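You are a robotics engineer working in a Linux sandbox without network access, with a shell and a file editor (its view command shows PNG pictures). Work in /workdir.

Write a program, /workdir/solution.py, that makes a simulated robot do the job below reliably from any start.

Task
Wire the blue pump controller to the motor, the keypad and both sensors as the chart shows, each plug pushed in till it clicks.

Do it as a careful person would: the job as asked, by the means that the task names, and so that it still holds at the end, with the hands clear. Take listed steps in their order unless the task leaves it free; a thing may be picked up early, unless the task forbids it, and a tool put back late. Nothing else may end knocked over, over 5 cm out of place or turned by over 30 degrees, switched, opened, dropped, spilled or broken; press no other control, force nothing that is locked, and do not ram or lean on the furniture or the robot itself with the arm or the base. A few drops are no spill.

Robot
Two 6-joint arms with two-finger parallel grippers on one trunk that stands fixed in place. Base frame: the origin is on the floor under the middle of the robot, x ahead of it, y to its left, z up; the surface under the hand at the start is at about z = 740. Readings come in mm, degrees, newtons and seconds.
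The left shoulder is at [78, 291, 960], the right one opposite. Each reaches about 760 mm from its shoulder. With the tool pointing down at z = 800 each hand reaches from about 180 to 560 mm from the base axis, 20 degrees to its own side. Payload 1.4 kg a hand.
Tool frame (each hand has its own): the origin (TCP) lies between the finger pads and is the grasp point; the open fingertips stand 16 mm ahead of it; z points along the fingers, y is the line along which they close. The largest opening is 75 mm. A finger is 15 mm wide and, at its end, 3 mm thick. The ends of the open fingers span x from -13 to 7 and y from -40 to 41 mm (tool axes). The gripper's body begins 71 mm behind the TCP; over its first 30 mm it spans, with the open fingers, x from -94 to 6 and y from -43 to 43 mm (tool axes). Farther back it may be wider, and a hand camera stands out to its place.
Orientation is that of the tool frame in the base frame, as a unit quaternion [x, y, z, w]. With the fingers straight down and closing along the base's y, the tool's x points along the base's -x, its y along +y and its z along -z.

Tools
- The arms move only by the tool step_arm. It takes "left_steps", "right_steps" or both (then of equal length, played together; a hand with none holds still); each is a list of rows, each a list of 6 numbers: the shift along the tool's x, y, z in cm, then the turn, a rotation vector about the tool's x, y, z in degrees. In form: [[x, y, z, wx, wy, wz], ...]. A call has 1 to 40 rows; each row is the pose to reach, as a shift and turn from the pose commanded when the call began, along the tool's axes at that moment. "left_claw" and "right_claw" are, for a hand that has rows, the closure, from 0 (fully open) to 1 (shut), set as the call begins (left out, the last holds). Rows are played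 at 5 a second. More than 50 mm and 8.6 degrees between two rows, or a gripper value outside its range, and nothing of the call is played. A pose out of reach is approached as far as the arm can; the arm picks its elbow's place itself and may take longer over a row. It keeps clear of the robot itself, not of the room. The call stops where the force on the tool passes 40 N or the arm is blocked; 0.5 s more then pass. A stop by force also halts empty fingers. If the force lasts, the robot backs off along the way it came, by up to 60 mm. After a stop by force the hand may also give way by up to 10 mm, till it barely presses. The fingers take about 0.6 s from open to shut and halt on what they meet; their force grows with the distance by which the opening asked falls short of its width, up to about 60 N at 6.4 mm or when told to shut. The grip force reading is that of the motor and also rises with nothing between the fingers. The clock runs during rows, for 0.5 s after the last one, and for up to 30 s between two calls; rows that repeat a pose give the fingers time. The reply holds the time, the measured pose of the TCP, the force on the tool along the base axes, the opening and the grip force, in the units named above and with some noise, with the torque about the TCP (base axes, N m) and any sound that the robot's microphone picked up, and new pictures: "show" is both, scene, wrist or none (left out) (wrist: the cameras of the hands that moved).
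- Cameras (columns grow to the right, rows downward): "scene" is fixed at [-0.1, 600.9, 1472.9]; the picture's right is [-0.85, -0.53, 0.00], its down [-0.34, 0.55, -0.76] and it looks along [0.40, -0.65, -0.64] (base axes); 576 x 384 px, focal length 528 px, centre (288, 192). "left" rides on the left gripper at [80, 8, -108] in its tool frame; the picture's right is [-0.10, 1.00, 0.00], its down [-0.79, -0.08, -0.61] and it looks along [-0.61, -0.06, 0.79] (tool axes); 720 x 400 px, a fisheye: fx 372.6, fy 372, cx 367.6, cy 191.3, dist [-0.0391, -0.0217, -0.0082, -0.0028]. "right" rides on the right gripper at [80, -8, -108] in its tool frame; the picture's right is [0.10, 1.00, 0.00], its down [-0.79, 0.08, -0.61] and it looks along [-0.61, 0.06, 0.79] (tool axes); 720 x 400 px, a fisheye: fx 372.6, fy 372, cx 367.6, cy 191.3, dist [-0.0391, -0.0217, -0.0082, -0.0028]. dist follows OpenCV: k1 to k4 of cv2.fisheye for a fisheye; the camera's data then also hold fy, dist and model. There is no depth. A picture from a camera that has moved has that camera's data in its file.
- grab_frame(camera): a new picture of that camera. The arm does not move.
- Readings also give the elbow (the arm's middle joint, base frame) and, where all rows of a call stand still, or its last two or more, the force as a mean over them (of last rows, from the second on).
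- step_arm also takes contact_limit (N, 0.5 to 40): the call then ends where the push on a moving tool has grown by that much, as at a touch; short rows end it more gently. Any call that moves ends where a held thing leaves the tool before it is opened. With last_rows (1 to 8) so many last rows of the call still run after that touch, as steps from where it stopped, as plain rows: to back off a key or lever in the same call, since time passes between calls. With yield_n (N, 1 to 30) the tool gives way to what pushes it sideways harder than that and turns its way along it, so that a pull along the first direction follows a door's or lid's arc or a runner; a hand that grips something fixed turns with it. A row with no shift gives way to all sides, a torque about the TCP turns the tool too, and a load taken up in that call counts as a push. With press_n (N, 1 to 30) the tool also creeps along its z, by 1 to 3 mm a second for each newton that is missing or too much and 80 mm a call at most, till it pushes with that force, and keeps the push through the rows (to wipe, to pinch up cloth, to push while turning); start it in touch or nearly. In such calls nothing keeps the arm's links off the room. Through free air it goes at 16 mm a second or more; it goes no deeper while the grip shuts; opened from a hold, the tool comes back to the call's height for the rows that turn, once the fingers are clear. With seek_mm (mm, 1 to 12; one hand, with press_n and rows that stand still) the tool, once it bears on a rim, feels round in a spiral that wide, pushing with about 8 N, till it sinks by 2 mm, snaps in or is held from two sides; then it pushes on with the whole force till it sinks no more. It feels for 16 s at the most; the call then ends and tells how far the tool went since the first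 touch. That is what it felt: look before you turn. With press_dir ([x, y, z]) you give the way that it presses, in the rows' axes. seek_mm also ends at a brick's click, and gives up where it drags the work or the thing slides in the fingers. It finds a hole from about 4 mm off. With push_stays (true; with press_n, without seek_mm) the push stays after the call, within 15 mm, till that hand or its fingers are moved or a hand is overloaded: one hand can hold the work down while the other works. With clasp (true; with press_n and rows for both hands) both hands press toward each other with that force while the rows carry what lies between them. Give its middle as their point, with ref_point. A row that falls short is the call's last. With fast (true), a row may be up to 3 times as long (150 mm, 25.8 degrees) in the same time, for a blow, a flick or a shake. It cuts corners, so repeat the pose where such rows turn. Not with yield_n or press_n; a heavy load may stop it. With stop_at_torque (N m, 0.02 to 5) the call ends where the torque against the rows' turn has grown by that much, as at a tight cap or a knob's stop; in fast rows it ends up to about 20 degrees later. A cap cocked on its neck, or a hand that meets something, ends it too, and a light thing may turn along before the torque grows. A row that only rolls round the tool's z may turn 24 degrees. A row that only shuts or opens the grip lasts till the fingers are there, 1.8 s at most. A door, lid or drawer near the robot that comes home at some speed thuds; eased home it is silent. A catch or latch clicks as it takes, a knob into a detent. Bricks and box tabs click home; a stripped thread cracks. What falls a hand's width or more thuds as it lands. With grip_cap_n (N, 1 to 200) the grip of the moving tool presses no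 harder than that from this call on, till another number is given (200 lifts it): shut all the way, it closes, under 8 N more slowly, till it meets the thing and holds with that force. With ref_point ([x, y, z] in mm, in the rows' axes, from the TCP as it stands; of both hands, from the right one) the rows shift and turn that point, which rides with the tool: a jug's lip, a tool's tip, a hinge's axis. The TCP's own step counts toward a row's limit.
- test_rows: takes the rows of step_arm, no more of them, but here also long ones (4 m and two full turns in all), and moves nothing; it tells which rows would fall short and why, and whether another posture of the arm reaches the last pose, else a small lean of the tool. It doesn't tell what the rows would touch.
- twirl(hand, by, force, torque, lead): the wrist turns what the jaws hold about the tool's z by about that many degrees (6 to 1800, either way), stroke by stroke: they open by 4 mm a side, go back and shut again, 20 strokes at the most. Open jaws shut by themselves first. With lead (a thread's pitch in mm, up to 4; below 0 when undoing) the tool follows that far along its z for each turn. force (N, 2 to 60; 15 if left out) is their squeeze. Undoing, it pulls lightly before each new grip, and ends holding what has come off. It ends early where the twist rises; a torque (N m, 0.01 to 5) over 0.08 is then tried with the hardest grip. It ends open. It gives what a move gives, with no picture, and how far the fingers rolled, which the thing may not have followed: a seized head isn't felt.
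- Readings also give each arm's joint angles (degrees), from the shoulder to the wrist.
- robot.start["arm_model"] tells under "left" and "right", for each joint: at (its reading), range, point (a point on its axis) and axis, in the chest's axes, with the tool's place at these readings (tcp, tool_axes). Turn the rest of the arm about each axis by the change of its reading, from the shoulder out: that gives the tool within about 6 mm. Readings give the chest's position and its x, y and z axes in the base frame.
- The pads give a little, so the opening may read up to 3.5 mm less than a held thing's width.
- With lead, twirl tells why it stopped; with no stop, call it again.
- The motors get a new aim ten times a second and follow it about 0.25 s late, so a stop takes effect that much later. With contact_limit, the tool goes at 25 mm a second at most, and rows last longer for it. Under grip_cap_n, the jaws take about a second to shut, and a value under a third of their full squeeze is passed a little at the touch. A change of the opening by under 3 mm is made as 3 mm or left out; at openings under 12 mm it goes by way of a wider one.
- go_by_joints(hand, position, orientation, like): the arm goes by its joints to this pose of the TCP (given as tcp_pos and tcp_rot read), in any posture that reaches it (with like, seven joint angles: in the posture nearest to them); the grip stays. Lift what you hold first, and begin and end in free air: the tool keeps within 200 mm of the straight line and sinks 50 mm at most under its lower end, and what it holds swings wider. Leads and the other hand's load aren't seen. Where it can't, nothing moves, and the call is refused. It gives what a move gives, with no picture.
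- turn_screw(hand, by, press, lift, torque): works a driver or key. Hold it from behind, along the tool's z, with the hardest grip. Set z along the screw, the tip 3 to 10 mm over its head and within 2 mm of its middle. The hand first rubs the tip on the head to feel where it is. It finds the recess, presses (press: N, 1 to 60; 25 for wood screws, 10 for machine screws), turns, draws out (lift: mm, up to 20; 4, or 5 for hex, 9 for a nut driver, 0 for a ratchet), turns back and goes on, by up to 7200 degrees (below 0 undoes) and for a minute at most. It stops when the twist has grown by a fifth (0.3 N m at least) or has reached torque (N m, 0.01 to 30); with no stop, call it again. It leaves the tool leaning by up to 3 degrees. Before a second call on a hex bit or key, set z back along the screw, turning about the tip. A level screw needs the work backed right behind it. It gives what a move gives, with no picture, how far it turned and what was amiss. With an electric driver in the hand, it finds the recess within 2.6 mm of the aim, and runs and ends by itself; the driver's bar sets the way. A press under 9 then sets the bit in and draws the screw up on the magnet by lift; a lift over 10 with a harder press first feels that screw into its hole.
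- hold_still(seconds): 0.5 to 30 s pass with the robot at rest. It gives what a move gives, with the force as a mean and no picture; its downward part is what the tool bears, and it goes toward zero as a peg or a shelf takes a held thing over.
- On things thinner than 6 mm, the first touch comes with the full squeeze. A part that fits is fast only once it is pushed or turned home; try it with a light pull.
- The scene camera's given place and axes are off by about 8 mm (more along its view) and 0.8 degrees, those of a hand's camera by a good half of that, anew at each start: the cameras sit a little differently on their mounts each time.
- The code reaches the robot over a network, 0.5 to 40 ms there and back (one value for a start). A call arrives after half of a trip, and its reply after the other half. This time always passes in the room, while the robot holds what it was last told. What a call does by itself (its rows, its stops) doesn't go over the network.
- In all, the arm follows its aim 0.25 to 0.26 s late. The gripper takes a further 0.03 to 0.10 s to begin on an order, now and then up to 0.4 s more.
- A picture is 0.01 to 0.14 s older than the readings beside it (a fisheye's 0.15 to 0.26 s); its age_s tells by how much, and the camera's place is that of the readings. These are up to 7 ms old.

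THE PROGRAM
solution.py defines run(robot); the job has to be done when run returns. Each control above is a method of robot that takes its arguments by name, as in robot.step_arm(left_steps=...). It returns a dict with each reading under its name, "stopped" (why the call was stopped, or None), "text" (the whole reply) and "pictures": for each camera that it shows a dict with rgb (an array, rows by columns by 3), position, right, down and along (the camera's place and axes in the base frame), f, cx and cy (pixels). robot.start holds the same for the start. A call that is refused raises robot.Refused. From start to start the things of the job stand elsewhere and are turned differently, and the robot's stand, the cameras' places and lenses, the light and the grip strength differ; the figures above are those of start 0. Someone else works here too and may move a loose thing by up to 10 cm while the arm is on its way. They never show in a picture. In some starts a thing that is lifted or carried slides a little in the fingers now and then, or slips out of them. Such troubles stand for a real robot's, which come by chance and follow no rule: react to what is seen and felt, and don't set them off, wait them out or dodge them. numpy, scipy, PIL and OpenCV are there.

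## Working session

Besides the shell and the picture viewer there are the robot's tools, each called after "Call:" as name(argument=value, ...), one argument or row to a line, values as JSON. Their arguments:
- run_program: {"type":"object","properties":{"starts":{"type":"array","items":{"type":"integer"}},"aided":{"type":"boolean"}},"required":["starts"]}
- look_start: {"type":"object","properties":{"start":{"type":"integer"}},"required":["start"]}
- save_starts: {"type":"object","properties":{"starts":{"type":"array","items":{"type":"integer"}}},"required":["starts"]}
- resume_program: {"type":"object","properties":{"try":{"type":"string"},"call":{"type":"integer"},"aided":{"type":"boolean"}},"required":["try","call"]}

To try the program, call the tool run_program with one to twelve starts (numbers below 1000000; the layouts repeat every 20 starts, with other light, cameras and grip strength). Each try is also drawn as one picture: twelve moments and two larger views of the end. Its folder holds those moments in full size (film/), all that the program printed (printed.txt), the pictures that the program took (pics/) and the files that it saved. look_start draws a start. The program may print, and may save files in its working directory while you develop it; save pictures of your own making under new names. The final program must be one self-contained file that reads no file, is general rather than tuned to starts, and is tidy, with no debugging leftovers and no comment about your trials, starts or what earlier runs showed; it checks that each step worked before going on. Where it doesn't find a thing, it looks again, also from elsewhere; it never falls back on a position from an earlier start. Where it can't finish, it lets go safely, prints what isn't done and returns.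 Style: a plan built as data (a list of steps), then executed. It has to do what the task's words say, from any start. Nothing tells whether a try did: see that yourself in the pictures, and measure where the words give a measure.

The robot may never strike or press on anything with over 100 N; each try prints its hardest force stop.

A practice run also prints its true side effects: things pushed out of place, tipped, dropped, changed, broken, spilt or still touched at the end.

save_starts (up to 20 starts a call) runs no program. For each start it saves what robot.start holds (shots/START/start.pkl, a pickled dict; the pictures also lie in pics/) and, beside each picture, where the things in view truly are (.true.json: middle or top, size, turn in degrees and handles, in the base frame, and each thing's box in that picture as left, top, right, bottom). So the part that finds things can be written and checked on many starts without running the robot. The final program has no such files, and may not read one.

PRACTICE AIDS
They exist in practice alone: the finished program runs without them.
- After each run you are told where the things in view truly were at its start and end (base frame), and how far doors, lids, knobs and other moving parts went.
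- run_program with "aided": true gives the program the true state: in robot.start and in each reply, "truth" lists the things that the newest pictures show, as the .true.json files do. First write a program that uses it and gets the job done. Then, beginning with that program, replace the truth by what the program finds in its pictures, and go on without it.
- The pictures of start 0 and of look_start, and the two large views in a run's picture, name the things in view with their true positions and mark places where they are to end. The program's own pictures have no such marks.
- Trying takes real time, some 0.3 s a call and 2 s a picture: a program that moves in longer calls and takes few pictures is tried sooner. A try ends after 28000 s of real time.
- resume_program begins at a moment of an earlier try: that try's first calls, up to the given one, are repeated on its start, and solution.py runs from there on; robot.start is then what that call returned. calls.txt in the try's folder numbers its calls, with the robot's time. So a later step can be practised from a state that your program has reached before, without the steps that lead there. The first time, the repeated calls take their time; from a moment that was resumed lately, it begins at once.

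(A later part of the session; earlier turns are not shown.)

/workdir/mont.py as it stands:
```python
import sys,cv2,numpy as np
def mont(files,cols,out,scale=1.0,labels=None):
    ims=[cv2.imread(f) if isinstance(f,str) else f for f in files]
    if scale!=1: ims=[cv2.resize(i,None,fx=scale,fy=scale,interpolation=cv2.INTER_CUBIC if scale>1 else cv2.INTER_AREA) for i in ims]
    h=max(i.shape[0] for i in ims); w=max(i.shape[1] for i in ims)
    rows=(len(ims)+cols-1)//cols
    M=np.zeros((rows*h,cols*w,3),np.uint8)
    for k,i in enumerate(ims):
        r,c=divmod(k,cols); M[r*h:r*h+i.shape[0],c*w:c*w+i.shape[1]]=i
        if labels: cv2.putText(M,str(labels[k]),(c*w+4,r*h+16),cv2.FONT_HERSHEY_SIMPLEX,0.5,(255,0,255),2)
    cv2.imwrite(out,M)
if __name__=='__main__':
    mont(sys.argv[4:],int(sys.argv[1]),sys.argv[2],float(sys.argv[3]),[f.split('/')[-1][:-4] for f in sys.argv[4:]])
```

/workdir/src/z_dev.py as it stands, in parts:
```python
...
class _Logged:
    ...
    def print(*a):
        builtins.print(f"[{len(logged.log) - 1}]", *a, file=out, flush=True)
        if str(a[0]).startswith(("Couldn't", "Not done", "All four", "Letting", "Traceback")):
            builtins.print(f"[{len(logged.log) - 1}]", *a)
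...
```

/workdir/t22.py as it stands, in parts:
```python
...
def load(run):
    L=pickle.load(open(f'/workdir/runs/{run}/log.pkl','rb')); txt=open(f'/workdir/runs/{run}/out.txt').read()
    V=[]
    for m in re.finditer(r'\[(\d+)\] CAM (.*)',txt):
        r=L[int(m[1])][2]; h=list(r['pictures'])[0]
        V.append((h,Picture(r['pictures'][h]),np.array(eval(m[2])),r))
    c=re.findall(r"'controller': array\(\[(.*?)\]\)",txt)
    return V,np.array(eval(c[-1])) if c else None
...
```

```bash
cd /workdir && cat src/d_survey.py dev.py t23.py t22.py pv.py t26.py
```

```text
# ---------------------------------------------------------------- where things truly are

JOINT_SPREAD = 2.0              # of the joints' errors that stay
SLACK_SPREAD = 0.12             # of those that change as the arm moves
MOUNT_SPREAD = (3, 3, 5.5, 0.3, 0.3, 0.3)
SIGHT = 380.0                   # farther devices are too small in a picture to be measured


def covered(picture, arm, shapes=()):
    """The pixels that the hand covers, or one of the convex shapes, given in the base's frame."""
    fingers = [apply(arm.tool, [(x, s * (arm.opening / 2 + y), z) for x, y, z in FINGER_HULL]) for s in (-1, 1)]
    mask = np.zeros(picture.rgb.shape[:2], np.uint8)
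    for shape in [*fingers, *shapes]:
        rim = picture.project(apply(inverse(arm.camera), shape)).astype(np.int32)
        cv2.fillConvexPoly(mask, cv2.convexHull(rim), 1)
    mask[int(picture.project(apply(inverse(arm.mount), PALM))[1]):] = 1
    return mask


class Survey:
    """A Kalman filter over the devices' places, the arms' joint errors and the cameras' mounts."""

    def __init__(self, arms):
        self.parts, spreads = {}, []
        for key, spread in ([(name, (300, 300, 0.5)) for name in DEVICES]
                            + [((arm.side, part), spread) for arm in arms for part, spread in
                               (("joints", [JOINT_SPREAD] * 6), ("slack", [SLACK_SPREAD] * 6), ("mount", MOUNT_SPREAD))]):
            self.parts[key] = slice(len(spreads), len(spreads) + len(spread))
            spreads += spread
        self.state = np.zeros(len(spreads))
        self.covariance = np.diag(np.square(spreads, dtype=float))
        yaws = [self.parts[name].start + 2 for name in DEVICES]
        self.covariance[np.ix_(yaws, yaws)] += 4.0 ** 2
        self.arms = arms
        self.given_mounts = {arm.side: arm.mount for arm in arms}
        self.last_joints = {arm.side: arm.joints for arm in arms}
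        self.found, self.occupied = set(), set()

    def device(self, name, state=None):
        x, y, yaw = (self.state if state is None else state)[self.parts[name]]
        return shift(x, y, TABLE + SOCKET_HEIGHT) @ turn(z=yaw)

    def socket(self, name, colour):
        """A socket's mouth; x points into it."""
        return self.device(name) @ shift(y=DEVICES[name].sockets[colour])

    def seat(self, name, colour):
        """The pose of a plug that is home."""
        return self.socket(name, colour) @ shift(x=-PLUG_LENGTH / 2)

    def mount(self, arm, state):
        return self.given_mounts[arm.side] @ from_vector(state[self.parts[arm.side, "mount"]])

    def joint_error(self, arm, state):
        return state[self.parts[arm.side, "joints"]] + state[self.parts[arm.side, "slack"]]

    def view(self, arm, state):
        """The base as the arm's camera sees it."""
        joints = arm.true_joints - arm.error + self.joint_error(arm, state)
        return inverse(arm.forward(joints) @ self.mount(arm, state))

    def adopt(self, state, information=None):
        self.state = state
        if information is not None:
            self.covariance = np.linalg.inv(information)
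        for arm in self.arms:
            arm.error, arm.mount = self.joint_error(arm, state), self.mount(arm, state)

    def age(self, arm):
        """Forgets the slack by as much as the arm has moved since its last picture."""
        kept = np.ones(len(self.state))
        kept[self.parts[arm.side, "slack"]] = 0.95 * np.exp(-abs(arm.joints - self.last_joints[arm.side]).max() / 15)
        self.covariance = self.covariance * np.outer(kept, kept) + np.diag((1 - kept ** 2) * SLACK_SPREAD ** 2)
        self.last_joints[arm.side] = arm.joints
        self.adopt(self.state * kept)

    def fit_mount(self, arm, picture):
        """Finds the camera's place on the hand from its view of the fingers. Gives whether it did."""
        outline, part = finger_outline(arm.opening), self.parts[arm.side, "mount"]
        prior, fits = np.diag(1 / np.square(MOUNT_SPREAD)), []

        def tool(v):
            return inverse(self.given_mounts[arm.side] @ from_vector(v))

        for depth in (-10, -5, 0, 5, 10):
            v = np.array([0, 0, depth, 0, 0, 0.0])
            offset = picture.search(outline, tool(v), 30)
            for scales, reach in (((100, 3), 4), ((3, 3), 4), ((3, 3), 3), ((3, 3), 3)):
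                match, offset = picture.match(outline, tool(v), reach, offset), (0, 0)
                for scale in scales if len(match.points) > 10 else ():
                    v, information = solve(lambda u: match.errors(picture, tool(u)) / 0.6, v, 0 * v, prior, scale)
            if match.share > 0.6:
                fits.append((match.share, v, information))
        if fits:
            _, self.state[part], information = max(fits, key=lambda fit: fit[0])
            self.covariance[part, part] = np.linalg.inv(information)
            self.adopt(self.state)
        return bool(fits)

    def discover(self, arm, picture):
        """Picks out devices by their sockets: the controller has four in a row, each other one has one.
        Gives whether the controller was in view."""
        frames = find_frames(picture, arm.camera)
        eye, sockets = arm.camera[:3, 3], DEVICES["controller"].sockets

        def row(seed_colour, seed):
            level = [(colour, place, eye + (place - eye) * (seed[0] - eye[0]) / (place[0] - eye[0]))
                     for colour, place in frames]
            return [("controller", colour, place) for colour, place, at in level
                    if np.linalg.norm(at - seed - (0, sockets[colour] - sockets[seed_colour], 0)) < 14]

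        sightings = max((row(*frame) for frame in frames), key=len, default=[])
        if len(sightings) < 3:
            return False
        middle = np.mean([place[1] - sockets[colour] for _, colour, place in sightings])
        for name, device in DEVICES.items():
            sightings += [(name, colour, place) for colour, place in frames if name != "controller"
                          and colour in device.sockets and abs(place[1] - middle) > 125][:1]
        pixels = picture.project(apply(inverse(arm.camera), [place for _, _, place in sightings]))
        for name, colour, place in sightings:
            if name not in self.found:
                self.state[self.parts[name]][:2] = place[0], place[1] - DEVICES[name].sockets[colour]
                self.found.add(name)

        def errors(state):
            places = [apply(self.device(name, state), (0, DEVICES[name].sockets[colour], 0)) for name, colour, _ in sightings]
            return (picture.project(apply(self.view(arm, state), places)) - pixels).ravel() / 2

        state, prior = self.state, np.linalg.inv(self.covariance)
        for scale in (100, 100, 10, 3):
            state, information = solve(errors, state, self.state, prior, scale)
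        self.adopt(state, information)
        return True

    def refine(self, arm, picture, held=()):
        """Fits the fronts of the known devices to a picture. Gives, for each, the share that was seen."""
        self.age(arm)
        outlines, offsets = {}, {}
        plugs = [apply(self.seat(name, colour), plug_corners(colour, -1.5)) for name, colour in self.occupied]
        hidden = covered(picture, arm, [*plugs, *held])
        for name in sorted(self.found):
            outline, T = device_outline(name), self.view(arm, self.state) @ self.device(name)
            pixels, eye = picture.draw(outline, T)[0], inverse(T)[:3, 3]
            visible = picture.contains(pixels) & (picture.sample(pixels, hidden, cv2.INTER_NEAREST) == 0)
            if visible.sum() > 15 and unit(eye)[0] < -0.45 and np.linalg.norm(eye) < SIGHT:
                outlines[name] = outline.part(visible)
                offsets[name] = picture.search(outlines[name], T, 9)
        state, prior, matches = self.state, np.linalg.inv(self.covariance), {}

        def errors(state):
            view = self.view(arm, state)
            return np.concatenate([match.errors(picture, view @ self.device(name, state)) for name, match in matches.items()])

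        for reach, scales in ((4, (5, 2)), (3, (1.5,)), (2, (1,))):
            view = self.view(arm, state)
            matches = {name: picture.match(outline, view @ self.device(name, state), reach, offsets.pop(name, (0, 0)))
                       for name, outline in outlines.items()}
            if sum(len(match.points) for match in matches.values()) < 15:
                return {}
            for scale in scales:
                state, information = solve(errors, state, self.state, prior, scale)
        self.adopt(state, information)
        return {name: match.share for name, match in matches.items()}
import pickle,json,time,sys,glob
exec(''.join(open(f).read() for f in sorted(glob.glob('/workdir/src/[a-y]_*.py'))))
np.set_printoptions(precision=2,suppress=True,linewidth=190)
from mont import mont
class Fake:
    def __init__(s,start): s.start=start
def bgr(p): return np.ascontiguousarray(p.rgb[...,::-1].astype(np.uint8))
def dots(im,px,col=(255,0,255),k=1,o=(0,0)):
    for a in (np.asarray(px).reshape(-1,2)-o+.5)*k-.5: cv2.circle(im,tuple(np.round(a).astype(int)),1 if k>1.5 else 0,col,-1)
def crop(p,box,k): return cv2.resize(bgr(p)[box[1]:box[3],box[0]:box[2]],None,fx=k,fy=k,interpolation=cv2.INTER_CUBIC)
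def ray(p,uv):
    m=(np.asarray(uv,float)-p.centre)/p.focal; d=np.linalg.norm(m,axis=-1)+1e-9
    t=np.linspace(0,1.3,600); t=np.interp(d,p.radius(t),t)
    return np.concatenate([m*(np.sin(t)/d)[...,None],np.cos(t)[...,None]],-1)
def rebuild(run,upto=None,disc=3):
    """Runs the estimator over a log; yields (i, arm, picture, survey, reply)."""
    L=pickle.load(open(f'/workdir/runs/{run}/log.pkl','rb')); f=Fake(L[0][2])
    arms={h:Arm(f,h) for h in('left','right')}; S=Survey(list(arms.values())); n={'left':0,'right':0}
    for h,a in arms.items(): S.fit_mount(a,Picture(f.start['pictures'][h]))
    for i,(name,k,r) in enumerate(L[1:upto],1):
        if 'left_tcp_pos' not in r: continue
        h='left' if 'left_steps' in k else 'right'; a=arms[h]; a.read(r); p=None
        if h in r['pictures']:
            p=Picture(r['pictures'][h]); n[h]+=1
            if n[h]<=disc and len(S.found)<5: S.discover(a,p)
            S.refine(a,p)
        yield i,a,p,S,r
import pickle,sys,re,numpy as np
for run in sys.argv[1:]:
    L=pickle.load(open(f'runs/{run}/log.pkl','rb')); txt=open(f'runs/{run}/out.txt').read()
    print(run)
    last={}
    ends={int(m[1]):m[2] for m in re.finditer(r'\[(\d+)\] (STEP .*|pick .*|set down.*|Couldn.*)',txt)}
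    for i,(n,k,r) in enumerate(L):
        for c in ('red','yellow','blue','white'):
            p=[t for t in r.get('truth',[]) if t['name']==c+' plug']
            if len(p)==2: last[c]=[(tuple(int(v) for v in t['centre']),int((t['yaw']+90+180)%360-180),t['tilt'],t['size'][0]) for t in p]
        if i in ends:
            c=[c for c in last if c in ends[i]]
            print(' ',i,ends[i][:70],'|',[(a,b)+((t,) if abs(t-90)>4 else ()) for a,b,t,s in last[c[0]]] if c else '')
from dev import *
import re,os
def load(run):
    L=pickle.load(open(f'/workdir/runs/{run}/log.pkl','rb')); txt=open(f'/workdir/runs/{run}/out.txt').read()
    V=[]
    for m in re.finditer(r'\[(\d+)\] CAM (.*)',txt):
        r=L[int(m[1])][2]; h=list(r['pictures'])[0]
        V.append((h,Picture(r['pictures'][h]),np.array(eval(m[2])),r))
    c=re.findall(r"'controller': array\(\[(.*?)\]\)",txt)
    return V,np.array(eval(c[-1])) if c else None
if __name__=='__main__':
    ims=[];lab=[]
    for s in range(20):
        run=[r for r in (f'016_start{s}',f'017_start{s}') if os.path.exists('runs/'+r)][0]
        V,c=load(run)
        if not V: continue
        print(s,c, [l for l in open(f'runs/{run}/out.txt') if 'unreach' in l])
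        k=1.7
        x,y=np.meshgrid(np.arange(20,-370,-k),np.arange(440,-440,-k),indexing='ij')
        C=shift(c[0],c[1],742)@turn(z=c[2])
        P=apply(C,np.stack([x,y,0*x],-1)); im=np.zeros(x.shape+(3,),np.float32); best=np.full(x.shape,1e9)
        for h,p,cam,r in V:
            px=p.project(apply(inverse(cam),P)); cost=np.linalg.norm(px-(360,110),axis=-1)+1000*(px[...,1]>165)*(abs(px[...,0]-365)>60)+2000*(px[...,1]>290)+1e10*~p.contains(px)
            m=cost<best; im[m]=p.sample(px)[m]; best[m]=cost[m]
        im=np.ascontiguousarray(im[...,::-1].astype(np.uint8))
        for y0,y1,d,col in((72,190,175,(0,255,255)),(-72,-190,175,(255,100,0)),(24,310,195,(0,0,255)),(-24,-310,195,(255,255,255))):
            t=np.linspace(0,np.pi,40); pts=np.stack([(y0+y1)/2+(y0-y1)/2*np.cos(t),-42-(d-42)*np.sin(t)],-1)
            for a in pts: cv2.circle(im,(int((440-a[0])/k),int((20-a[1])/k)),1,col,-1)
        ims.append(im);lab.append(s)
    mont(ims,3,'tmp/maps.png',1,lab)
import sys,pickle,numpy as np,cv2
from mont import mont
run=sys.argv[1]; L=pickle.load(open(f'/workdir/runs/{run}/log.pkl','rb'))
ids=[]
for a in sys.argv[4:]:
    if '-' in a: x,y=map(int,a.split('-')); ids+=list(range(x,y+1))
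    else: ids.append(int(a))
ims=[];lab=[]
for i in ids:
    for h,p in L[i][2].get('pictures',{}).items():
        ims.append(np.ascontiguousarray(np.asarray(p['rgb'])[...,::-1])); lab.append(f'{i} {h}')
mont(ims,int(sys.argv[2]),'/workdir/tmp/pv.png',float(sys.argv[3]),lab)
print(lab)
from t25 import *
for run in sys.argv[1:]:
    D=[]
    for i,h,a,c0,j0,k,r in track(run):
        if 'out of reach' in r['text']: break
        if k.get('fast') or np.linalg.norm(a.force)>3: continue
        rows=np.array(k[h+'_steps']); 
        if len(rows)>12 or len(rows)==1 and 0: continue
        D.append(np.r_[a.joints-j0,a.command-a.joints,'show' in k and k['show']!='none',h=='left'])
    D=np.array(D); print(run,len(D))
    for j in range(6):
        dq,lag=D[:,j],D[:,6+j]; s=''
        for lo,hi in((0.25,1.2),(1.2,99)):
            for sg in(1,-1):
                m=(dq*sg>lo)&(dq*sg<hi); s+=f' [{m.sum():3d}] {lag[m].mean() if m.any() else 0:5.2f}±{lag[m].std() if m.any() else 0:.2f}'
        m=abs(dq)<0.1
        print(j,s,' stuck p90',np.percentile(abs(lag[m]),90).round(2))
```

```bash
cd /workdir && python3 t23.py 020_start13 020_start3 020_start19 2>&1 | cut -c1-200 | head -120; ls runs/020_start3
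```

```text
020_start13
  0 STEP find the devices with the left hand | 
  7 STEP find the devices with the right hand | 
  14 STEP plug the white lead into the flow sensor | [((296, -139, 747), 77), ((339, -150, 747), 77)]
  17 pick white [ 330.23 -144.01  747.  ] 77 right 34 35 8.0 0.0 False | [((296, -139, 747), 77), ((339, -150, 747), 77)]
  34 STEP put the other white plug aside | [((296, -141, 747), 76), ((474, -410, 785), 1)]
  37 pick white [ 286.55 -135.25  747.  ] 75 right 34 0 0 0 False | [((296, -141, 747), 76), ((474, -410, 785), 1)]
  43 set down [ 250.26 -135.52  747.  ] 90 | 
  49 STEP plug the red lead into the motor | [((266, 26, 748), -108), ((308, 12, 748), -108)]
  54 pick red [297.51  13.31 748.  ] -108 left 42 35 8.0 0.0 False | [((266, 26, 748), -108), ((308, 12, 748), -108)]
  71 STEP put the other red plug aside | [((269, 43, 748), -84), ((475, 210, 784), 0)]
  73 STEP plug the blue lead into the pressure sensor | [((413, -265, 747), 89), ((457, -266, 747), 89)]
  77 pick blue [ 447.59 -263.88  747.  ] 88 right 34 0 0 -12 False | [((413, -265, 747), 89), ((457, -266, 747), 89)]
  81 set down [ 419.81 -193.83  747.  ] 85 | 
  88 pick blue [ 418.89 -192.04  747.  ] 86 right 34 35 8.0 0.0 False | [((393, -194, 747), 87), ((429, -196, 747), 86)]
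  106 STEP plug the blue lead into the controller | [((389, -186, 747), 47), ((474, -290, 784), 0)]
  109 pick blue [ 379.95 -184.02  747.  ] 47 right 34 35 8.0 0.0 False | [((389, -186, 747), 47), ((474, -290, 784), 0)]
  126 STEP plug the yellow lead into the keypad | [((391, -76, 747), -71), ((432, -61, 747), -71)]
  130 pick yellow [420.71 -58.77 747.  ] -71 left 36 35 8.0 0.0 False | [((391, -76, 747), -71), ((432, -61, 747), -71)]
  147 STEP plug the yellow lead into the controller | [((380, -43, 747), -55), ((475, 90, 785), 0)]
  150 pick yellow [369.19 -41.19 747.  ] -55 left 36 35 8.0 0.0 False | [((380, -43, 747), -55), ((475, 90, 785), 0)]
  166 STEP plug the red lead into the controller | [((237, 41, 748), -97), ((475, 210, 784), 0)]
  168 Couldn't plug the red lead into the controller: no hand has room at th | [((237, 41, 748), -97), ((475, 210, 784), 0)]
  170 Couldn't plug the red lead into the controller: no hand has room at th | [((237, 41, 748), -97), ((475, 210, 784), 0)]
  172 Couldn't plug the red lead into the controller: no hand has room at th | [((237, 41, 748), -97), ((475, 210, 784), 0)]
  174 Couldn't plug the red lead into the controller: no hand has room at th | [((237, 41, 748), -97), ((475, 210, 784), 0)]
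  176 STEP plug the white lead into the controller | [((260, -141, 747), 92), ((474, -410, 785), 0)]
  180 pick white [ 249.57 -133.64  747.  ] 91 right 34 35 8.0 0.0 False | [((260, -141, 747), 92), ((474, -410, 785), 0)]
  197 STEP see that the white plug is home in the flow sensor | [((474, -124, 785), 0), ((473, -410, 785), 0)]
  198 STEP see that the white plug is home in the controller | [((474, -124, 785), 0), ((473, -410, 785), 0)]
  199 STEP see that the blue plug is home in the pressure sensor | [((474, -172, 785), 0), ((474, -290, 784), 0)]
  200 STEP see that the blue plug is home in the controller | [((474, -172, 785), 0), ((474, -290, 784), 0)]
  201 STEP see that the yellow plug is home in the keypad | [((475, -28, 785), 0), ((475, 90, 785), 0)]
  203 STEP see that the yellow plug is home in the controller | [((475, -28, 785), 0), ((475, 90, 785), 0)]
  204 STEP see that the red plug is home in the motor | [((237, 41, 748), -97), ((475, 210, 784), 0)]
  205 STEP see that the red plug is home in the controller | [((237, 41, 748), -97), ((475, 210, 784), 0)]
  207 Couldn't see that the red plug is home in the controller: no hand has  | [((237, 41, 748), -97), ((475, 210, 784), 0)]
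  209 Couldn't see that the red plug is home in the controller: no hand has  | [((237, 41, 748), -97), ((475, 210, 784), 0)]
  211 Couldn't see that the red plug is home in the controller: no hand has  | [((237, 41, 748), -97), ((475, 210, 784), 0)]
  213 Couldn't see that the red plug is home in the controller: no hand has  | [((237, 41, 748), -97), ((475, 210, 784), 0)]
  215 STEP take the left hand clear | 
  216 STEP take the right hand clear | 
020_start3
  0 STEP find the devices with the left hand | 
  7 STEP find the devices with the right hand | 
  14 STEP plug the white lead into the flow sensor | [((252, -144, 747), 66), ((292, -162, 747), 66)]
  17 pick white [ 300.28 -162.54  747.  ] 66 right 34 35 8.0 0.0 False | [((252, -144, 747), 66), ((292, -162, 747), 66)]
  35 STEP put the other white plug aside | [((255, -145, 747), 81), ((474, -360, 785), 0)]
  37 STEP plug the red lead into the motor | [((240, -69, 748), -73), ((282, -56, 748), -73)]
  41 pick red [288.52 -59.78 748.  ] -72 left 42 35 8.0 0.0 False | [((240, -69, 748), -73), ((282, -56, 748), -73)]
  59 STEP put the other red plug aside | [((247, -54, 748), -101), ((475, 260, 785), 0)]
  61 STEP plug the blue lead into the pressure sensor | [((417, -4, 747), 94), ((461, 0, 747), 94)]
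  65 pick blue [470.02  -0.97 747.  ] 94 right 28 0 0 -12 False | [((417, -4, 747), 94), ((461, 0, 747), 94)]
  73 set down [394.31  56.75 747.  ] 93 | 
  81 Couldn't plug the blue lead into the pressure sensor: no hand has room | [((408, 53, 747), 68), ((387, 54, 748), 94)]
  83 Couldn't plug the blue lead into the pressure sensor: no hand has room | [((408, 53, 747), 68), ((387, 54, 748), 94)]
  87 Couldn't plug the blue lead into the pressure sensor: no hand has room | [((408, 53, 747), 68), ((387, 54, 748), 94)]
  89 Couldn't plug the blue lead into the pressure sensor: no hand has room | [((408, 53, 747), 68), ((387, 54, 748), 94)]
  93 STEP plug the blue lead into the controller | [((408, 53, 747), 68), ((387, 54, 748), 94)]
  95 Couldn't plug the blue lead into the controller: no hand has room at t | [((408, 53, 747), 68), ((387, 54, 748), 94)]
  97 Couldn't plug the blue lead into the controller: no hand has room at t | [((408, 53, 747), 68), ((387, 54, 748), 94)]
  101 Couldn't plug the blue lead into the controller: no hand has room at t | [((408, 53, 747), 68), ((387, 54, 748), 94)]
  103 Couldn't plug the blue lead into the controller: no hand has room at t | [((408, 53, 747), 68), ((387, 54, 748), 94)]
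  105 STEP plug the yellow lead into the keypad | [((406, 165, 747), -120), ((445, 143, 747), -120)]
  112 pick yellow [453.48 142.43 747.  ] -120 left 30 0 -8 0 False | [((406, 165, 747), -120), ((445, 143, 747), -120)]
  117 set down [356.45 105.11 747.  ] -118 | 
  126 pick yellow [352.17 102.75 747.  ] -119 left 30 0 -8 0 False | [((378, 112, 747), -89), ((347, 108, 748), -119)]
  130 set down [345.82  50.04 747.  ] -117 | 
  139 pick yellow [344.35  63.46 747.  ] -106 left 30 35 8.0 0.0 False | [((368, 95, 747), -72), ((337, 66, 747), -106)]
  156 STEP plug the yellow lead into the controller | [((373, 37, 747), -68), ((475, 140, 785), 0)]
  158 Couldn't plug the yellow lead into the controller: no hand has room at | [((373, 37, 747), -68), ((475, 140, 785), 0)]
  160 Couldn't plug the yellow lead into the controller: no hand has room at | [((373, 37, 747), -68), ((475, 140, 785), 0)]
  162 Couldn't plug the yellow lead into the controller: no hand has room at | [((373, 37, 747), -68), ((475, 140, 785), 0)]
  164 Couldn't plug the yellow lead into the controller: no hand has room at | [((373, 37, 747), -68), ((475, 140, 785), 0)]
  166 STEP plug the red lead into the controller | [((254, -36, 748), -103), ((475, 260, 785), 0)]
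  170 pick red [259.76 -40.15 748.  ] -103 left 42 35 8.0 0.0 False | [((254, -36, 748), -103), ((475, 260, 785), 0)]
  188 STEP plug the white lead into the controller | [((255, -145, 747), 81), ((474, -360, 785), 0)]
  192 pick white [ 260.85 -144.95  747.  ] 81 right 34 35 8.0 0.0 False | [((255, -145, 747), 81), ((474, -360, 785), 0)]
  210 STEP see that the white plug is home in the flow sensor | [((474, -74, 785), 0), ((474, -360, 785), 0)]
  211 STEP see that the white plug is home in the controller | [((474, -74, 785), 0), ((474, -360, 785), 0)]
  212 STEP see that the blue plug is home in the pressure sensor | [((408, 53, 747), 68), ((387, 54, 748), 94)]
  216 Couldn't see that the blue plug is home in the pressure sensor: no han | [((408, 53, 747), 68), ((387, 54, 748), 94)]
  224 Couldn't see that the blue plug is home in the pressure sensor: no han | [((408, 53, 747), 68), ((387, 54, 748), 94)]
  232 Couldn't see that the blue plug is home in the pressure sensor: no han | [((408, 53, 747), 68), ((387, 54, 748), 94)]
  242 pick blue [414.48  51.37 747.  ] 67 left 24 0 -8 0 False | [((408, 53, 747), 68), ((387, 54, 748), 94)]
  246 set down [380.38 118.22 747.  ] 68 | 
  254 pick blue [382.78 120.65 747.  ] 68 right 34 35 8.0 0.0 False | [((376, 120, 748), 69, 85), ((343, 122, 748), 88)]
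  271 STEP see that the blue plug is home in the controller | [((474, -240, 785), -1), ((246, -9, 747), 158)]
  275 pick blue [249.97 -12.29 747.  ] 157 left 34 0 0 22 True | [((474, -240, 785), -1), ((246, -9, 747), 158)]
  282 set down [259.36  37.31 747.  ] 97 | 
  291 pick blue [268.    33.77 747.  ] 126 right 34 35 8.0 0.0 False | [((473, -238, 785), -5), ((263, 33, 747), 127)]
  312 STEP see that the yellow plug is home in the keypad | [((373, 33, 747), -70), ((475, 140, 785), 0)]
  314 STEP see that the yellow plug is home in the controller | [((373, 33, 747), -70), ((475, 140, 785), 0)]
  318 pick yellow [377.57  30.74 747.  ] -70 left 36 0 0 0 False | [((373, 33, 747), -70), ((475, 140, 785), 0)]
  322 set down [354.72  -7.73 747.  ] -70 | 
  330 pick yellow [359.42  -2.36 747.  ] -78 left 26 0 8 0 False | [((355, -1, 747), -78), ((475, 140, 785), 0)]
  334 set down [335.91 -53.83 747.  ] -78 | 
  341 pick yellow [336.38 -49.32 747.  ] -92 left 36 35 8.0 0.0 False | [((332, -47, 747), -91), ((475, 140, 785), 0)]
  358 STEP see that the red plug is home in the motor | [((475, -26, 785), 1), ((474, 259, 785), 3)]
  359 STEP see that the red plug is home in the controller | [((475, -26, 785), 1), ((474, 259, 785), 3)]
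  360 STEP take the left hand clear | 
  361 STEP take the right hand clear | 
020_start19
  0 STEP find the devices with the left hand | 
  7 STEP find the devices with the right hand | 
  14 STEP plug the white lead into the flow sensor | [((327, -202, 747), 87), ((371, -205, 747), 87)]
  17 pick white [ 359.52 -226.01  747.  ] 83 right 34 35 8.0 0.0 False | [((327, -202, 747), 87), ((371, -205, 747), 87)]
  34 STEP put the other white plug aside | [((324, -216, 747), 63), ((473, -410, 785), 1)]
  37 pick white [ 312.71 -236.12  747.  ] 59 right 34 0 0 0 False | [((324, -216, 747), 63), ((473, -410, 785), 1)]
  41 set down [ 260.25 -236.16  747.  ] 86 | 
  47 STEP plug the red lead into the motor | [((316, -87, 748), -66), ((357, -70, 748), -66)]
  51 pick red [354.65 -92.11 748.  ] -70 left 42 35 8.0 0.0 False | [((316, -87, 748), -66), ((357, -70, 748), -66)]
  71 STEP put the other red plug aside | [((317, -86, 748), -74), ((475, 210, 785), 0)]
  75 pick red [ 313.34 -104.31  748.  ] -77 right 42 0 0 0 True | [((317, -86, 748), -74), ((475, 210, 785), 0)]
  79 set down [251.86   3.69 748.  ] -94 | 
  86 STEP plug the blue lead into the pressure sensor | [((376, -284, 747), 88), ((420, -285, 747), 88)]
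  90 pick blue [ 402.57 -309.33  747.  ] 84 right 34 26 8.0 0.0 False | [((376, -284, 747), 88), ((420, -285, 747), 88)]
  107 STEP plug the blue lead into the controller | [((404, -201, 747), 40), ((474, -290, 785), 0)]
  110 pick blue [ 392.84 -226.35  747.  ] 36 right 34 35 8.0 0.0 False | [((404, -201, 747), 40), ((474, -290, 785), 0)]
  127 STEP plug the yellow lead into the keypad | [((404, -49, 747), -91), ((448, -50, 747), -91)]
calls.txt
film
film.png
log.pkl
map017.png
map018.png
map041.png
map042.png
map065.png
map066.png
map112.png
map113.png
map126.png
map127.png
map139.png
map140.png
map170.png
map171.png
map192.png
map193.png
map242.png
map243.png
map254.png
map255.png
map275.png
map276.png
map291.png
map292.png
map317.png
map318.png
map319.png
map329.png
map330.png
map331.png
map341.png
map342.png
out.txt
pics
printed.txt
solution.py
```

View /workdir/tmp/maps.png

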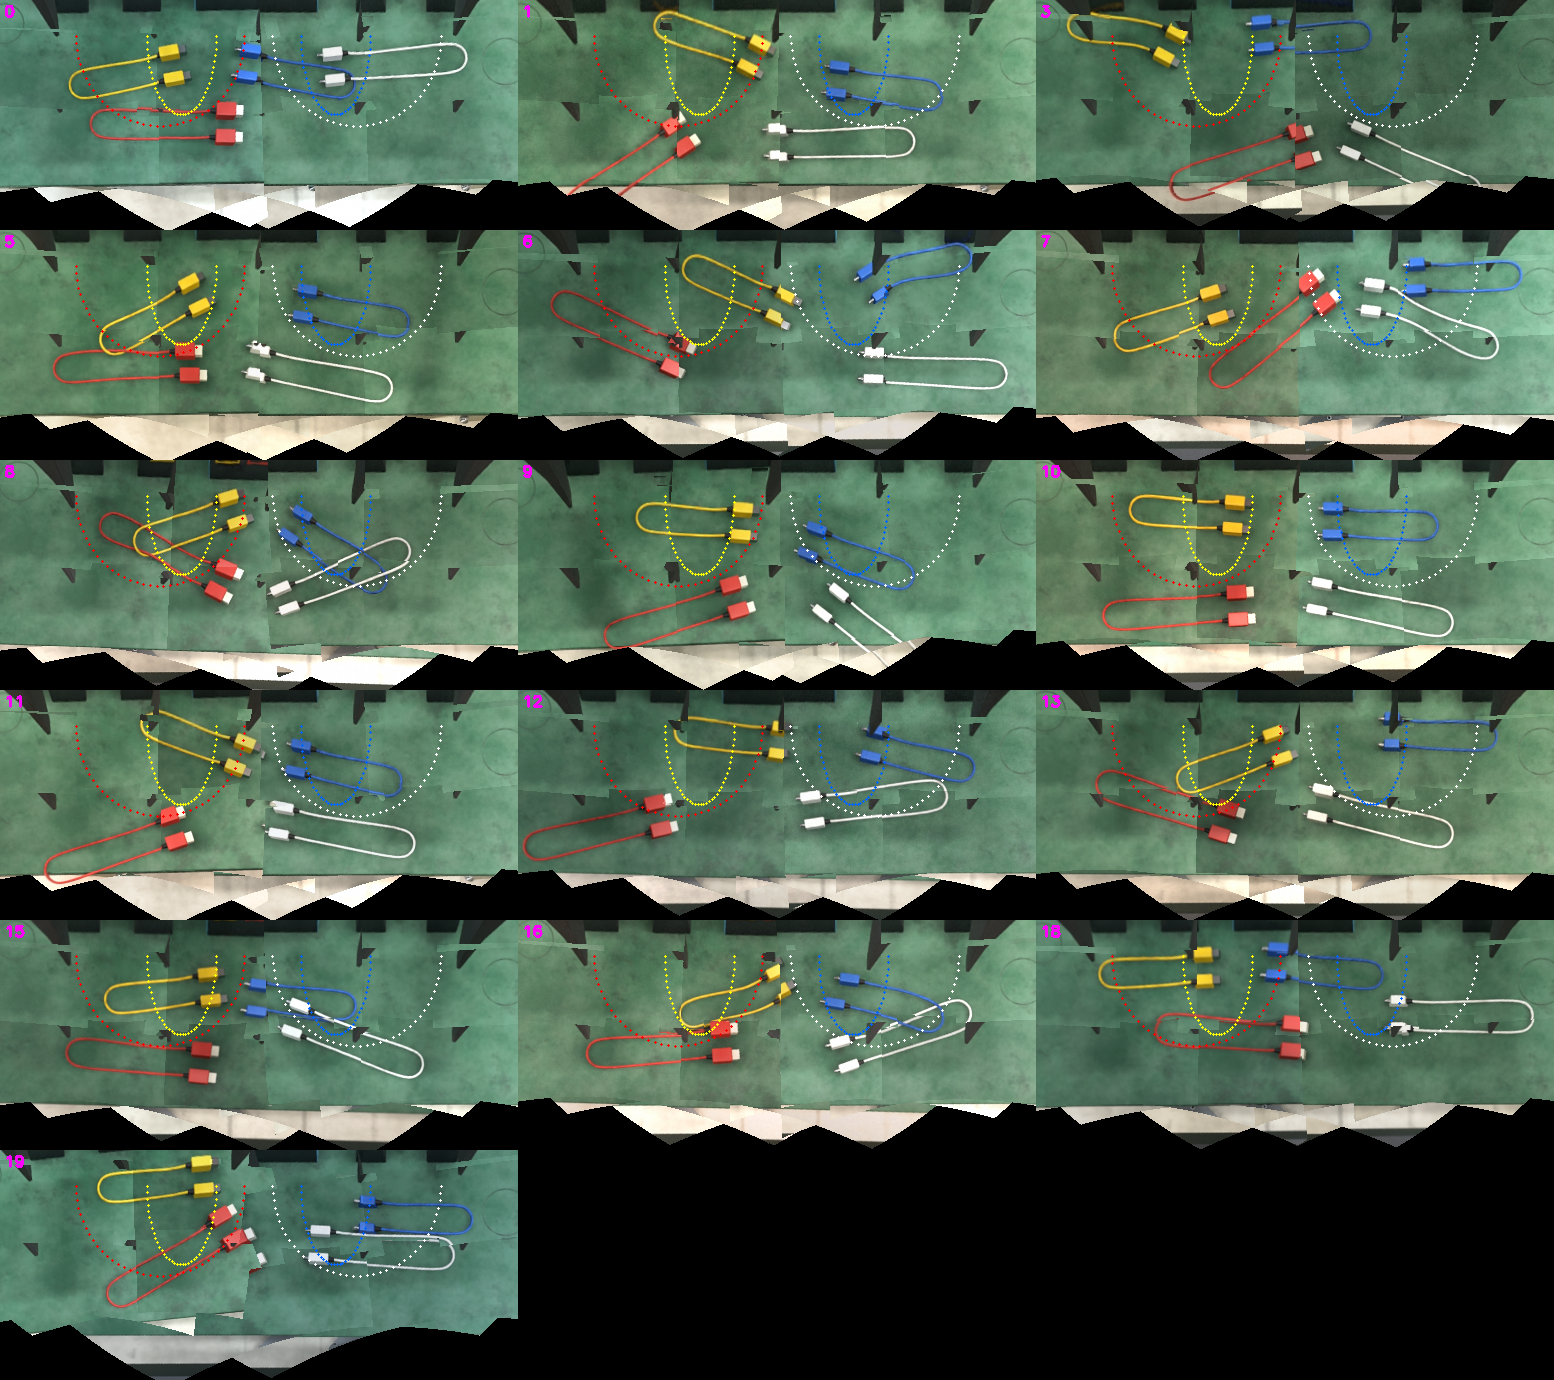

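```bash
cd /workdir && cat > t27.py <<'EOF'
import pickle,sys,numpy as np
run,c=sys.argv[1:3]
L=pickle.load(open(f'runs/{run}/log.pkl','rb')); last=None
for i,(n,k,r) in enumerate(L):
    p=[(tuple(int(v) for v in t['centre']),int((t['yaw']+90+180)%360-180),t['tilt']) for t in r.get('truth',[]) if t['name']==c+' plug']
    if p and p!=last and (len(sys.argv)<4 or int(sys.argv[3])<=i<=int(sys.argv[4])): print(i,p,[ (h,np.round(r[h+'_tcp_pos']).tolist()) for h in('left','right') if h+'_steps' in k])
    if p: last=p
EOF
python3 t27.py 020_start13 red 60 170; python3 pv.py 020_start13 3 0.7 72 127 128 133 134 136 146 148 153 154 165 167
```

```text
60 [((269, 43, 748), -85, 90), ((431, 209, 795), -1, 90)] [('left', [423.0, 207.0, 811.0])]
61 [((269, 43, 748), -84, 90), ((450, 210, 784), -1, 91)] [('left', [442.0, 208.0, 799.0])]
62 [((269, 43, 748), -84, 90), ((458, 209, 784), -1, 91)] [('left', [450.0, 208.0, 800.0])]
63 [((269, 43, 748), -84, 90), ((459, 211, 784), 0, 91)] [('left', [451.0, 210.0, 800.0])]
64 [((269, 43, 748), -84, 90), ((461, 210, 784), -1, 91)] [('left', [452.0, 206.0, 799.0])]
65 [((269, 43, 748), -84, 90), ((464, 209, 784), -1, 91)] [('left', [456.0, 208.0, 799.0])]
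66 [((269, 43, 748), -84, 90), ((467, 210, 784), 0, 91)] [('left', [458.0, 207.0, 800.0])]
67 [((269, 43, 748), -84, 90), ((470, 210, 785), -1, 91)] [('left', [462.0, 208.0, 800.0])]
68 [((269, 43, 748), -84, 90), ((475, 210, 784), 0, 92)] [('left', [466.0, 206.0, 800.0])]
135 [((237, 41, 748), -97, 90), ((475, 210, 784), 0, 92)] [('left', [389.0, 30.0, 829.0])]
['72 left', '128 left', '134 left', '136 left', '148 left', '154 left', '167 left']
```

View /workdir/runs/020_start13/film.png

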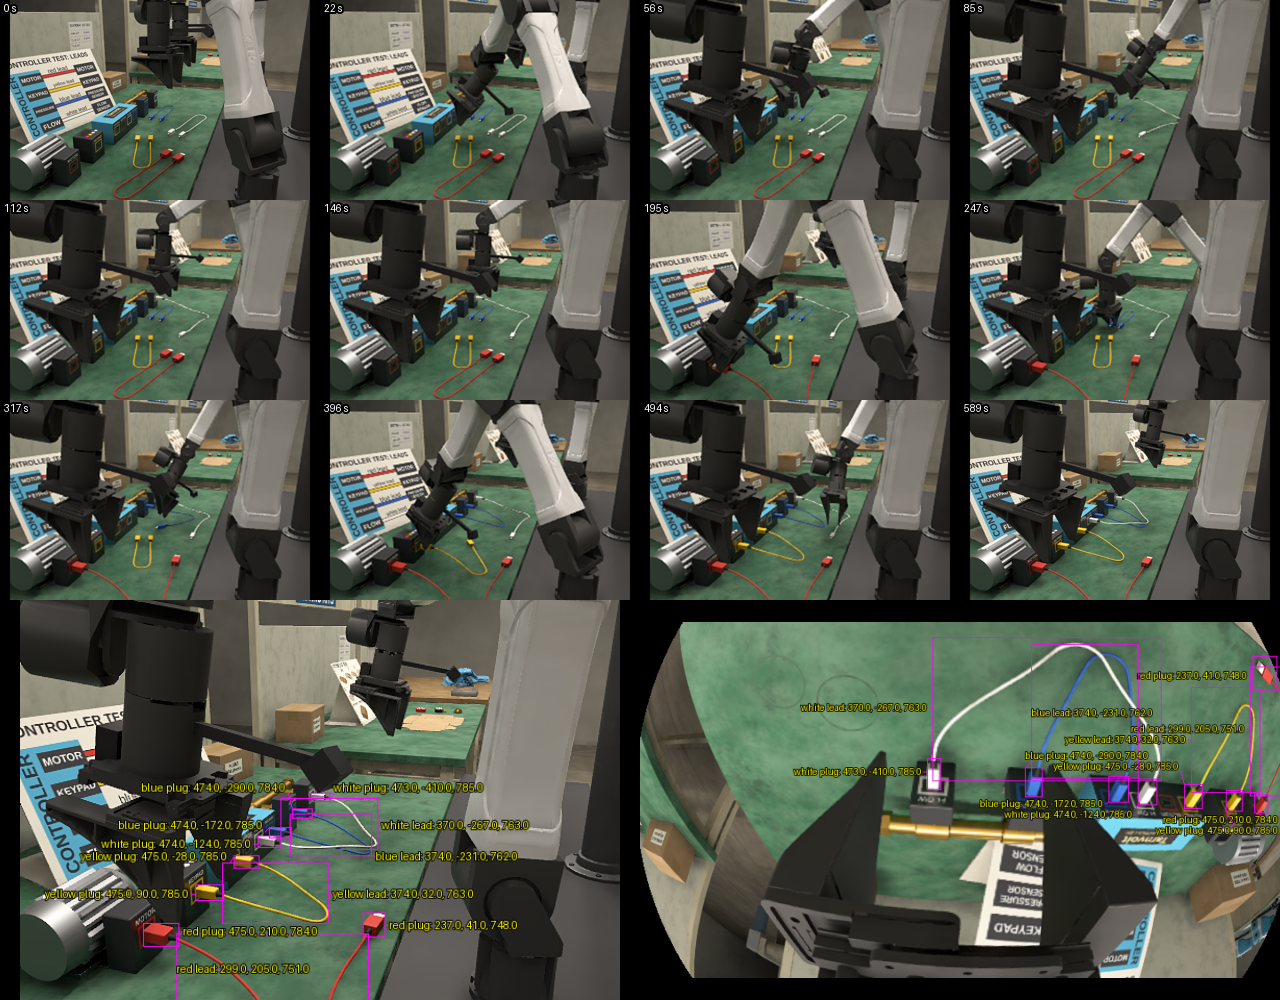

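```bash
cd /workdir && python3 - <<'EOF'
import pickle,numpy as np
L=pickle.load(open('runs/020_start13/log.pkl','rb'))
for i in range(66,140):
    n,k,r=L[i]
    p=[(tuple(int(v) for v in t['centre']),int((t['yaw']+90+180)%360-180)) for t in r.get('truth',[]) if t['name']=='red plug']
    if r.get('pictures') or i>126: print(i,list(r['pictures']),p,[(h,np.round(r[h+'_tcp_pos']).tolist()) for h in('left','right') if h+'_steps' in k], r['t'])
EOF
cat runs/020_start13/printed.txt | tail -20; sed -n 1,5p runs/020_start13/calls.txt | cut -c1-300
```

```text
71 ['left'] [((269, 43, 748), -84), ((475, 210, 784), 0)] [('left', [420.0, 208.0, 851.0])] 208.4
72 ['left'] [((269, 43, 748), -84), ((475, 210, 784), 0)] [('left', [347.0, -8.0, 891.0])] 212.0
73 ['left'] [((269, 43, 748), -84), ((475, 210, 784), 0)] [('left', [260.0, -8.0, 889.0])] 214.7
75 ['right'] [((269, 43, 748), -84), ((475, 210, 784), 0)] [('right', [352.0, -195.0, 889.0])] 223.4
76 ['right'] [((269, 43, 748), -84), ((475, 210, 784), 0)] [('right', [266.0, -195.0, 890.0])] 226.0
77 ['right'] [((269, 43, 748), -84), ((475, 210, 784), 0)] [('right', [440.0, -265.0, 806.0])] 234.3
78 ['right'] [((269, 43, 748), -84), ((475, 210, 784), 0)] [('right', [451.0, -264.0, 781.0])] 235.9
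81 ['right'] [((269, 43, 748), -84), ((475, 210, 784), 0)] [('right', [446.0, -260.0, 821.0])] 241.8
86 ['right'] [((269, 43, 748), -84), ((475, 210, 784), 0)] [('right', [352.0, -198.0, 890.0])] 255.9
87 ['right'] [((269, 43, 748), -84), ((475, 210, 784), 0)] [('right', [264.0, -196.0, 887.0])] 258.9
88 ['right'] [((269, 43, 748), -84), ((475, 210, 784), 0)] [('right', [429.0, -204.0, 803.0])] 267.6
89 ['right'] [((269, 43, 748), -84), ((475, 210, 784), 0)] [('right', [426.0, -199.0, 776.0])] 269.2
92 ['right'] [((269, 43, 748), -84), ((475, 210, 784), 0)] [('right', [429.0, -202.0, 818.0])] 274.8
93 ['right'] [((269, 43, 748), -84), ((475, 210, 784), 0)] [('right', [395.0, -236.0, 824.0])] 281.4
94 ['right'] [((269, 43, 748), -84), ((475, 210, 784), 0)] [('right', [428.0, -290.0, 809.0])] 284.8
95 ['right'] [((269, 43, 748), -84), ((475, 210, 784), 0)] [('right', [445.0, -292.0, 798.0])] 286.8
106 ['right'] [((269, 43, 748), -84), ((475, 210, 784), 0)] [('right', [421.0, -290.0, 849.0])] 305.9
107 ['right'] [((269, 43, 748), -84), ((475, 210, 784), 0)] [('right', [349.0, -195.0, 890.0])] 308.6
108 ['right'] [((269, 43, 748), -84), ((475, 210, 784), 0)] [('right', [266.0, -194.0, 889.0])] 311.2
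109 ['right'] [((269, 43, 748), -84), ((475, 210, 784), 0)] [('right', [383.0, -190.0, 806.0])] 317.4
110 ['right'] [((269, 43, 748), -84), ((475, 210, 784), 0)] [('right', [384.0, -186.0, 778.0])] 319.0
113 ['right'] [((269, 43, 748), -84), ((475, 210, 784), 0)] [('right', [386.0, -187.0, 823.0])] 324.7
114 ['right'] [((269, 43, 748), -84), ((475, 210, 784), 0)] [('right', [396.0, -218.0, 822.0])] 328.8
115 ['right'] [((269, 43, 748), -84), ((475, 210, 784), 0)] [('right', [424.0, -169.0, 809.0])] 331.9
116 ['right'] [((269, 43, 748), -84), ((475, 210, 784), 0)] [('right', [445.0, -169.0, 798.0])] 334.0
126 ['right'] [((269, 43, 748), -84), ((475, 210, 784), 0)] [('right', [421.0, -170.0, 851.0])] 351.8
127 [] [((269, 43, 748), -84), ((475, 210, 784), 0)] [('right', [297.0, -383.0, 963.0])] 355.4
128 ['left'] [((269, 43, 748), -84), ((475, 210, 784), 0)] [('left', [347.0, -9.0, 891.0])] 360.6
129 ['left'] [((269, 43, 748), -84), ((475, 210, 784), 0)] [('left', [261.0, -9.0, 889.0])] 362.9
130 ['left'] [((269, 43, 748), -84), ((475, 210, 784), 0)] [('left', [424.0, -58.0, 811.0])] 370.6
131 ['left'] [((269, 43, 748), -84), ((475, 210, 784), 0)] [('left', [425.0, -59.0, 783.0])] 372.1
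132 [] [((269, 43, 748), -84), ((475, 210, 784), 0)] [('left', [424.0, -61.0, 766.0])] 373.9
133 [] [((269, 43, 748), -84), ((475, 210, 784), 0)] [('left', [422.0, -62.0, 765.0])] 375.5
134 ['left'] [((269, 43, 748), -84), ((475, 210, 784), 0)] [('left', [425.0, -59.0, 825.0])] 377.9
135 ['left'] [((237, 41, 748), -97), ((475, 210, 784), 0)] [('left', [389.0, 30.0, 829.0])] 383.6
136 ['left'] [((237, 41, 748), -97), ((475, 210, 784), 0)] [('left', [420.0, 84.0, 813.0])] 386.8
137 ['left'] [((237, 41, 748), -97), ((475, 210, 784), 0)] [('left', [441.0, 84.0, 802.0])] 388.7
138 [] [((237, 41, 748), -97), ((475, 210, 784), 0)] [('left', [445.0, 86.0, 800.0])] 390.2
139 [] [((237, 41, 748), -97), ((475, 210, 784), 0)] [('left', [450.0, 86.0, 802.0])] 391.3
[168] Couldn't plug the red lead into the controller: no hand has room at the red plug
[170] Couldn't plug the red lead into the controller: no hand has room at the red plug
[172] Couldn't plug the red lead into the controller: no hand has room at the red plug
[174] Couldn't plug the red lead into the controller: no hand has room at the red plug
[176] Couldn't plug the red lead into the controller: no hand has room at the red plug
[207] Couldn't see that the red plug is home in the controller: no hand has room at the red plug
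[209] Couldn't see that the red plug is home in the controller: no hand has room at the red plug
[211] Couldn't see that the red plug is home in the controller: no hand has room at the red plug
[213] Couldn't see that the red plug is home in the controller: no hand has room at the red plug
[215] Couldn't see that the red plug is home in the controller: no hand has room at the red plug
[216] Not done: plug the red lead into the controller; see that the red plug is home in the controller
1 2.0 s step_arm
2 5.5 s step_arm
3 8.5 s step_arm
4 11.7 s step_arm
5 16.8 s step_arm
```

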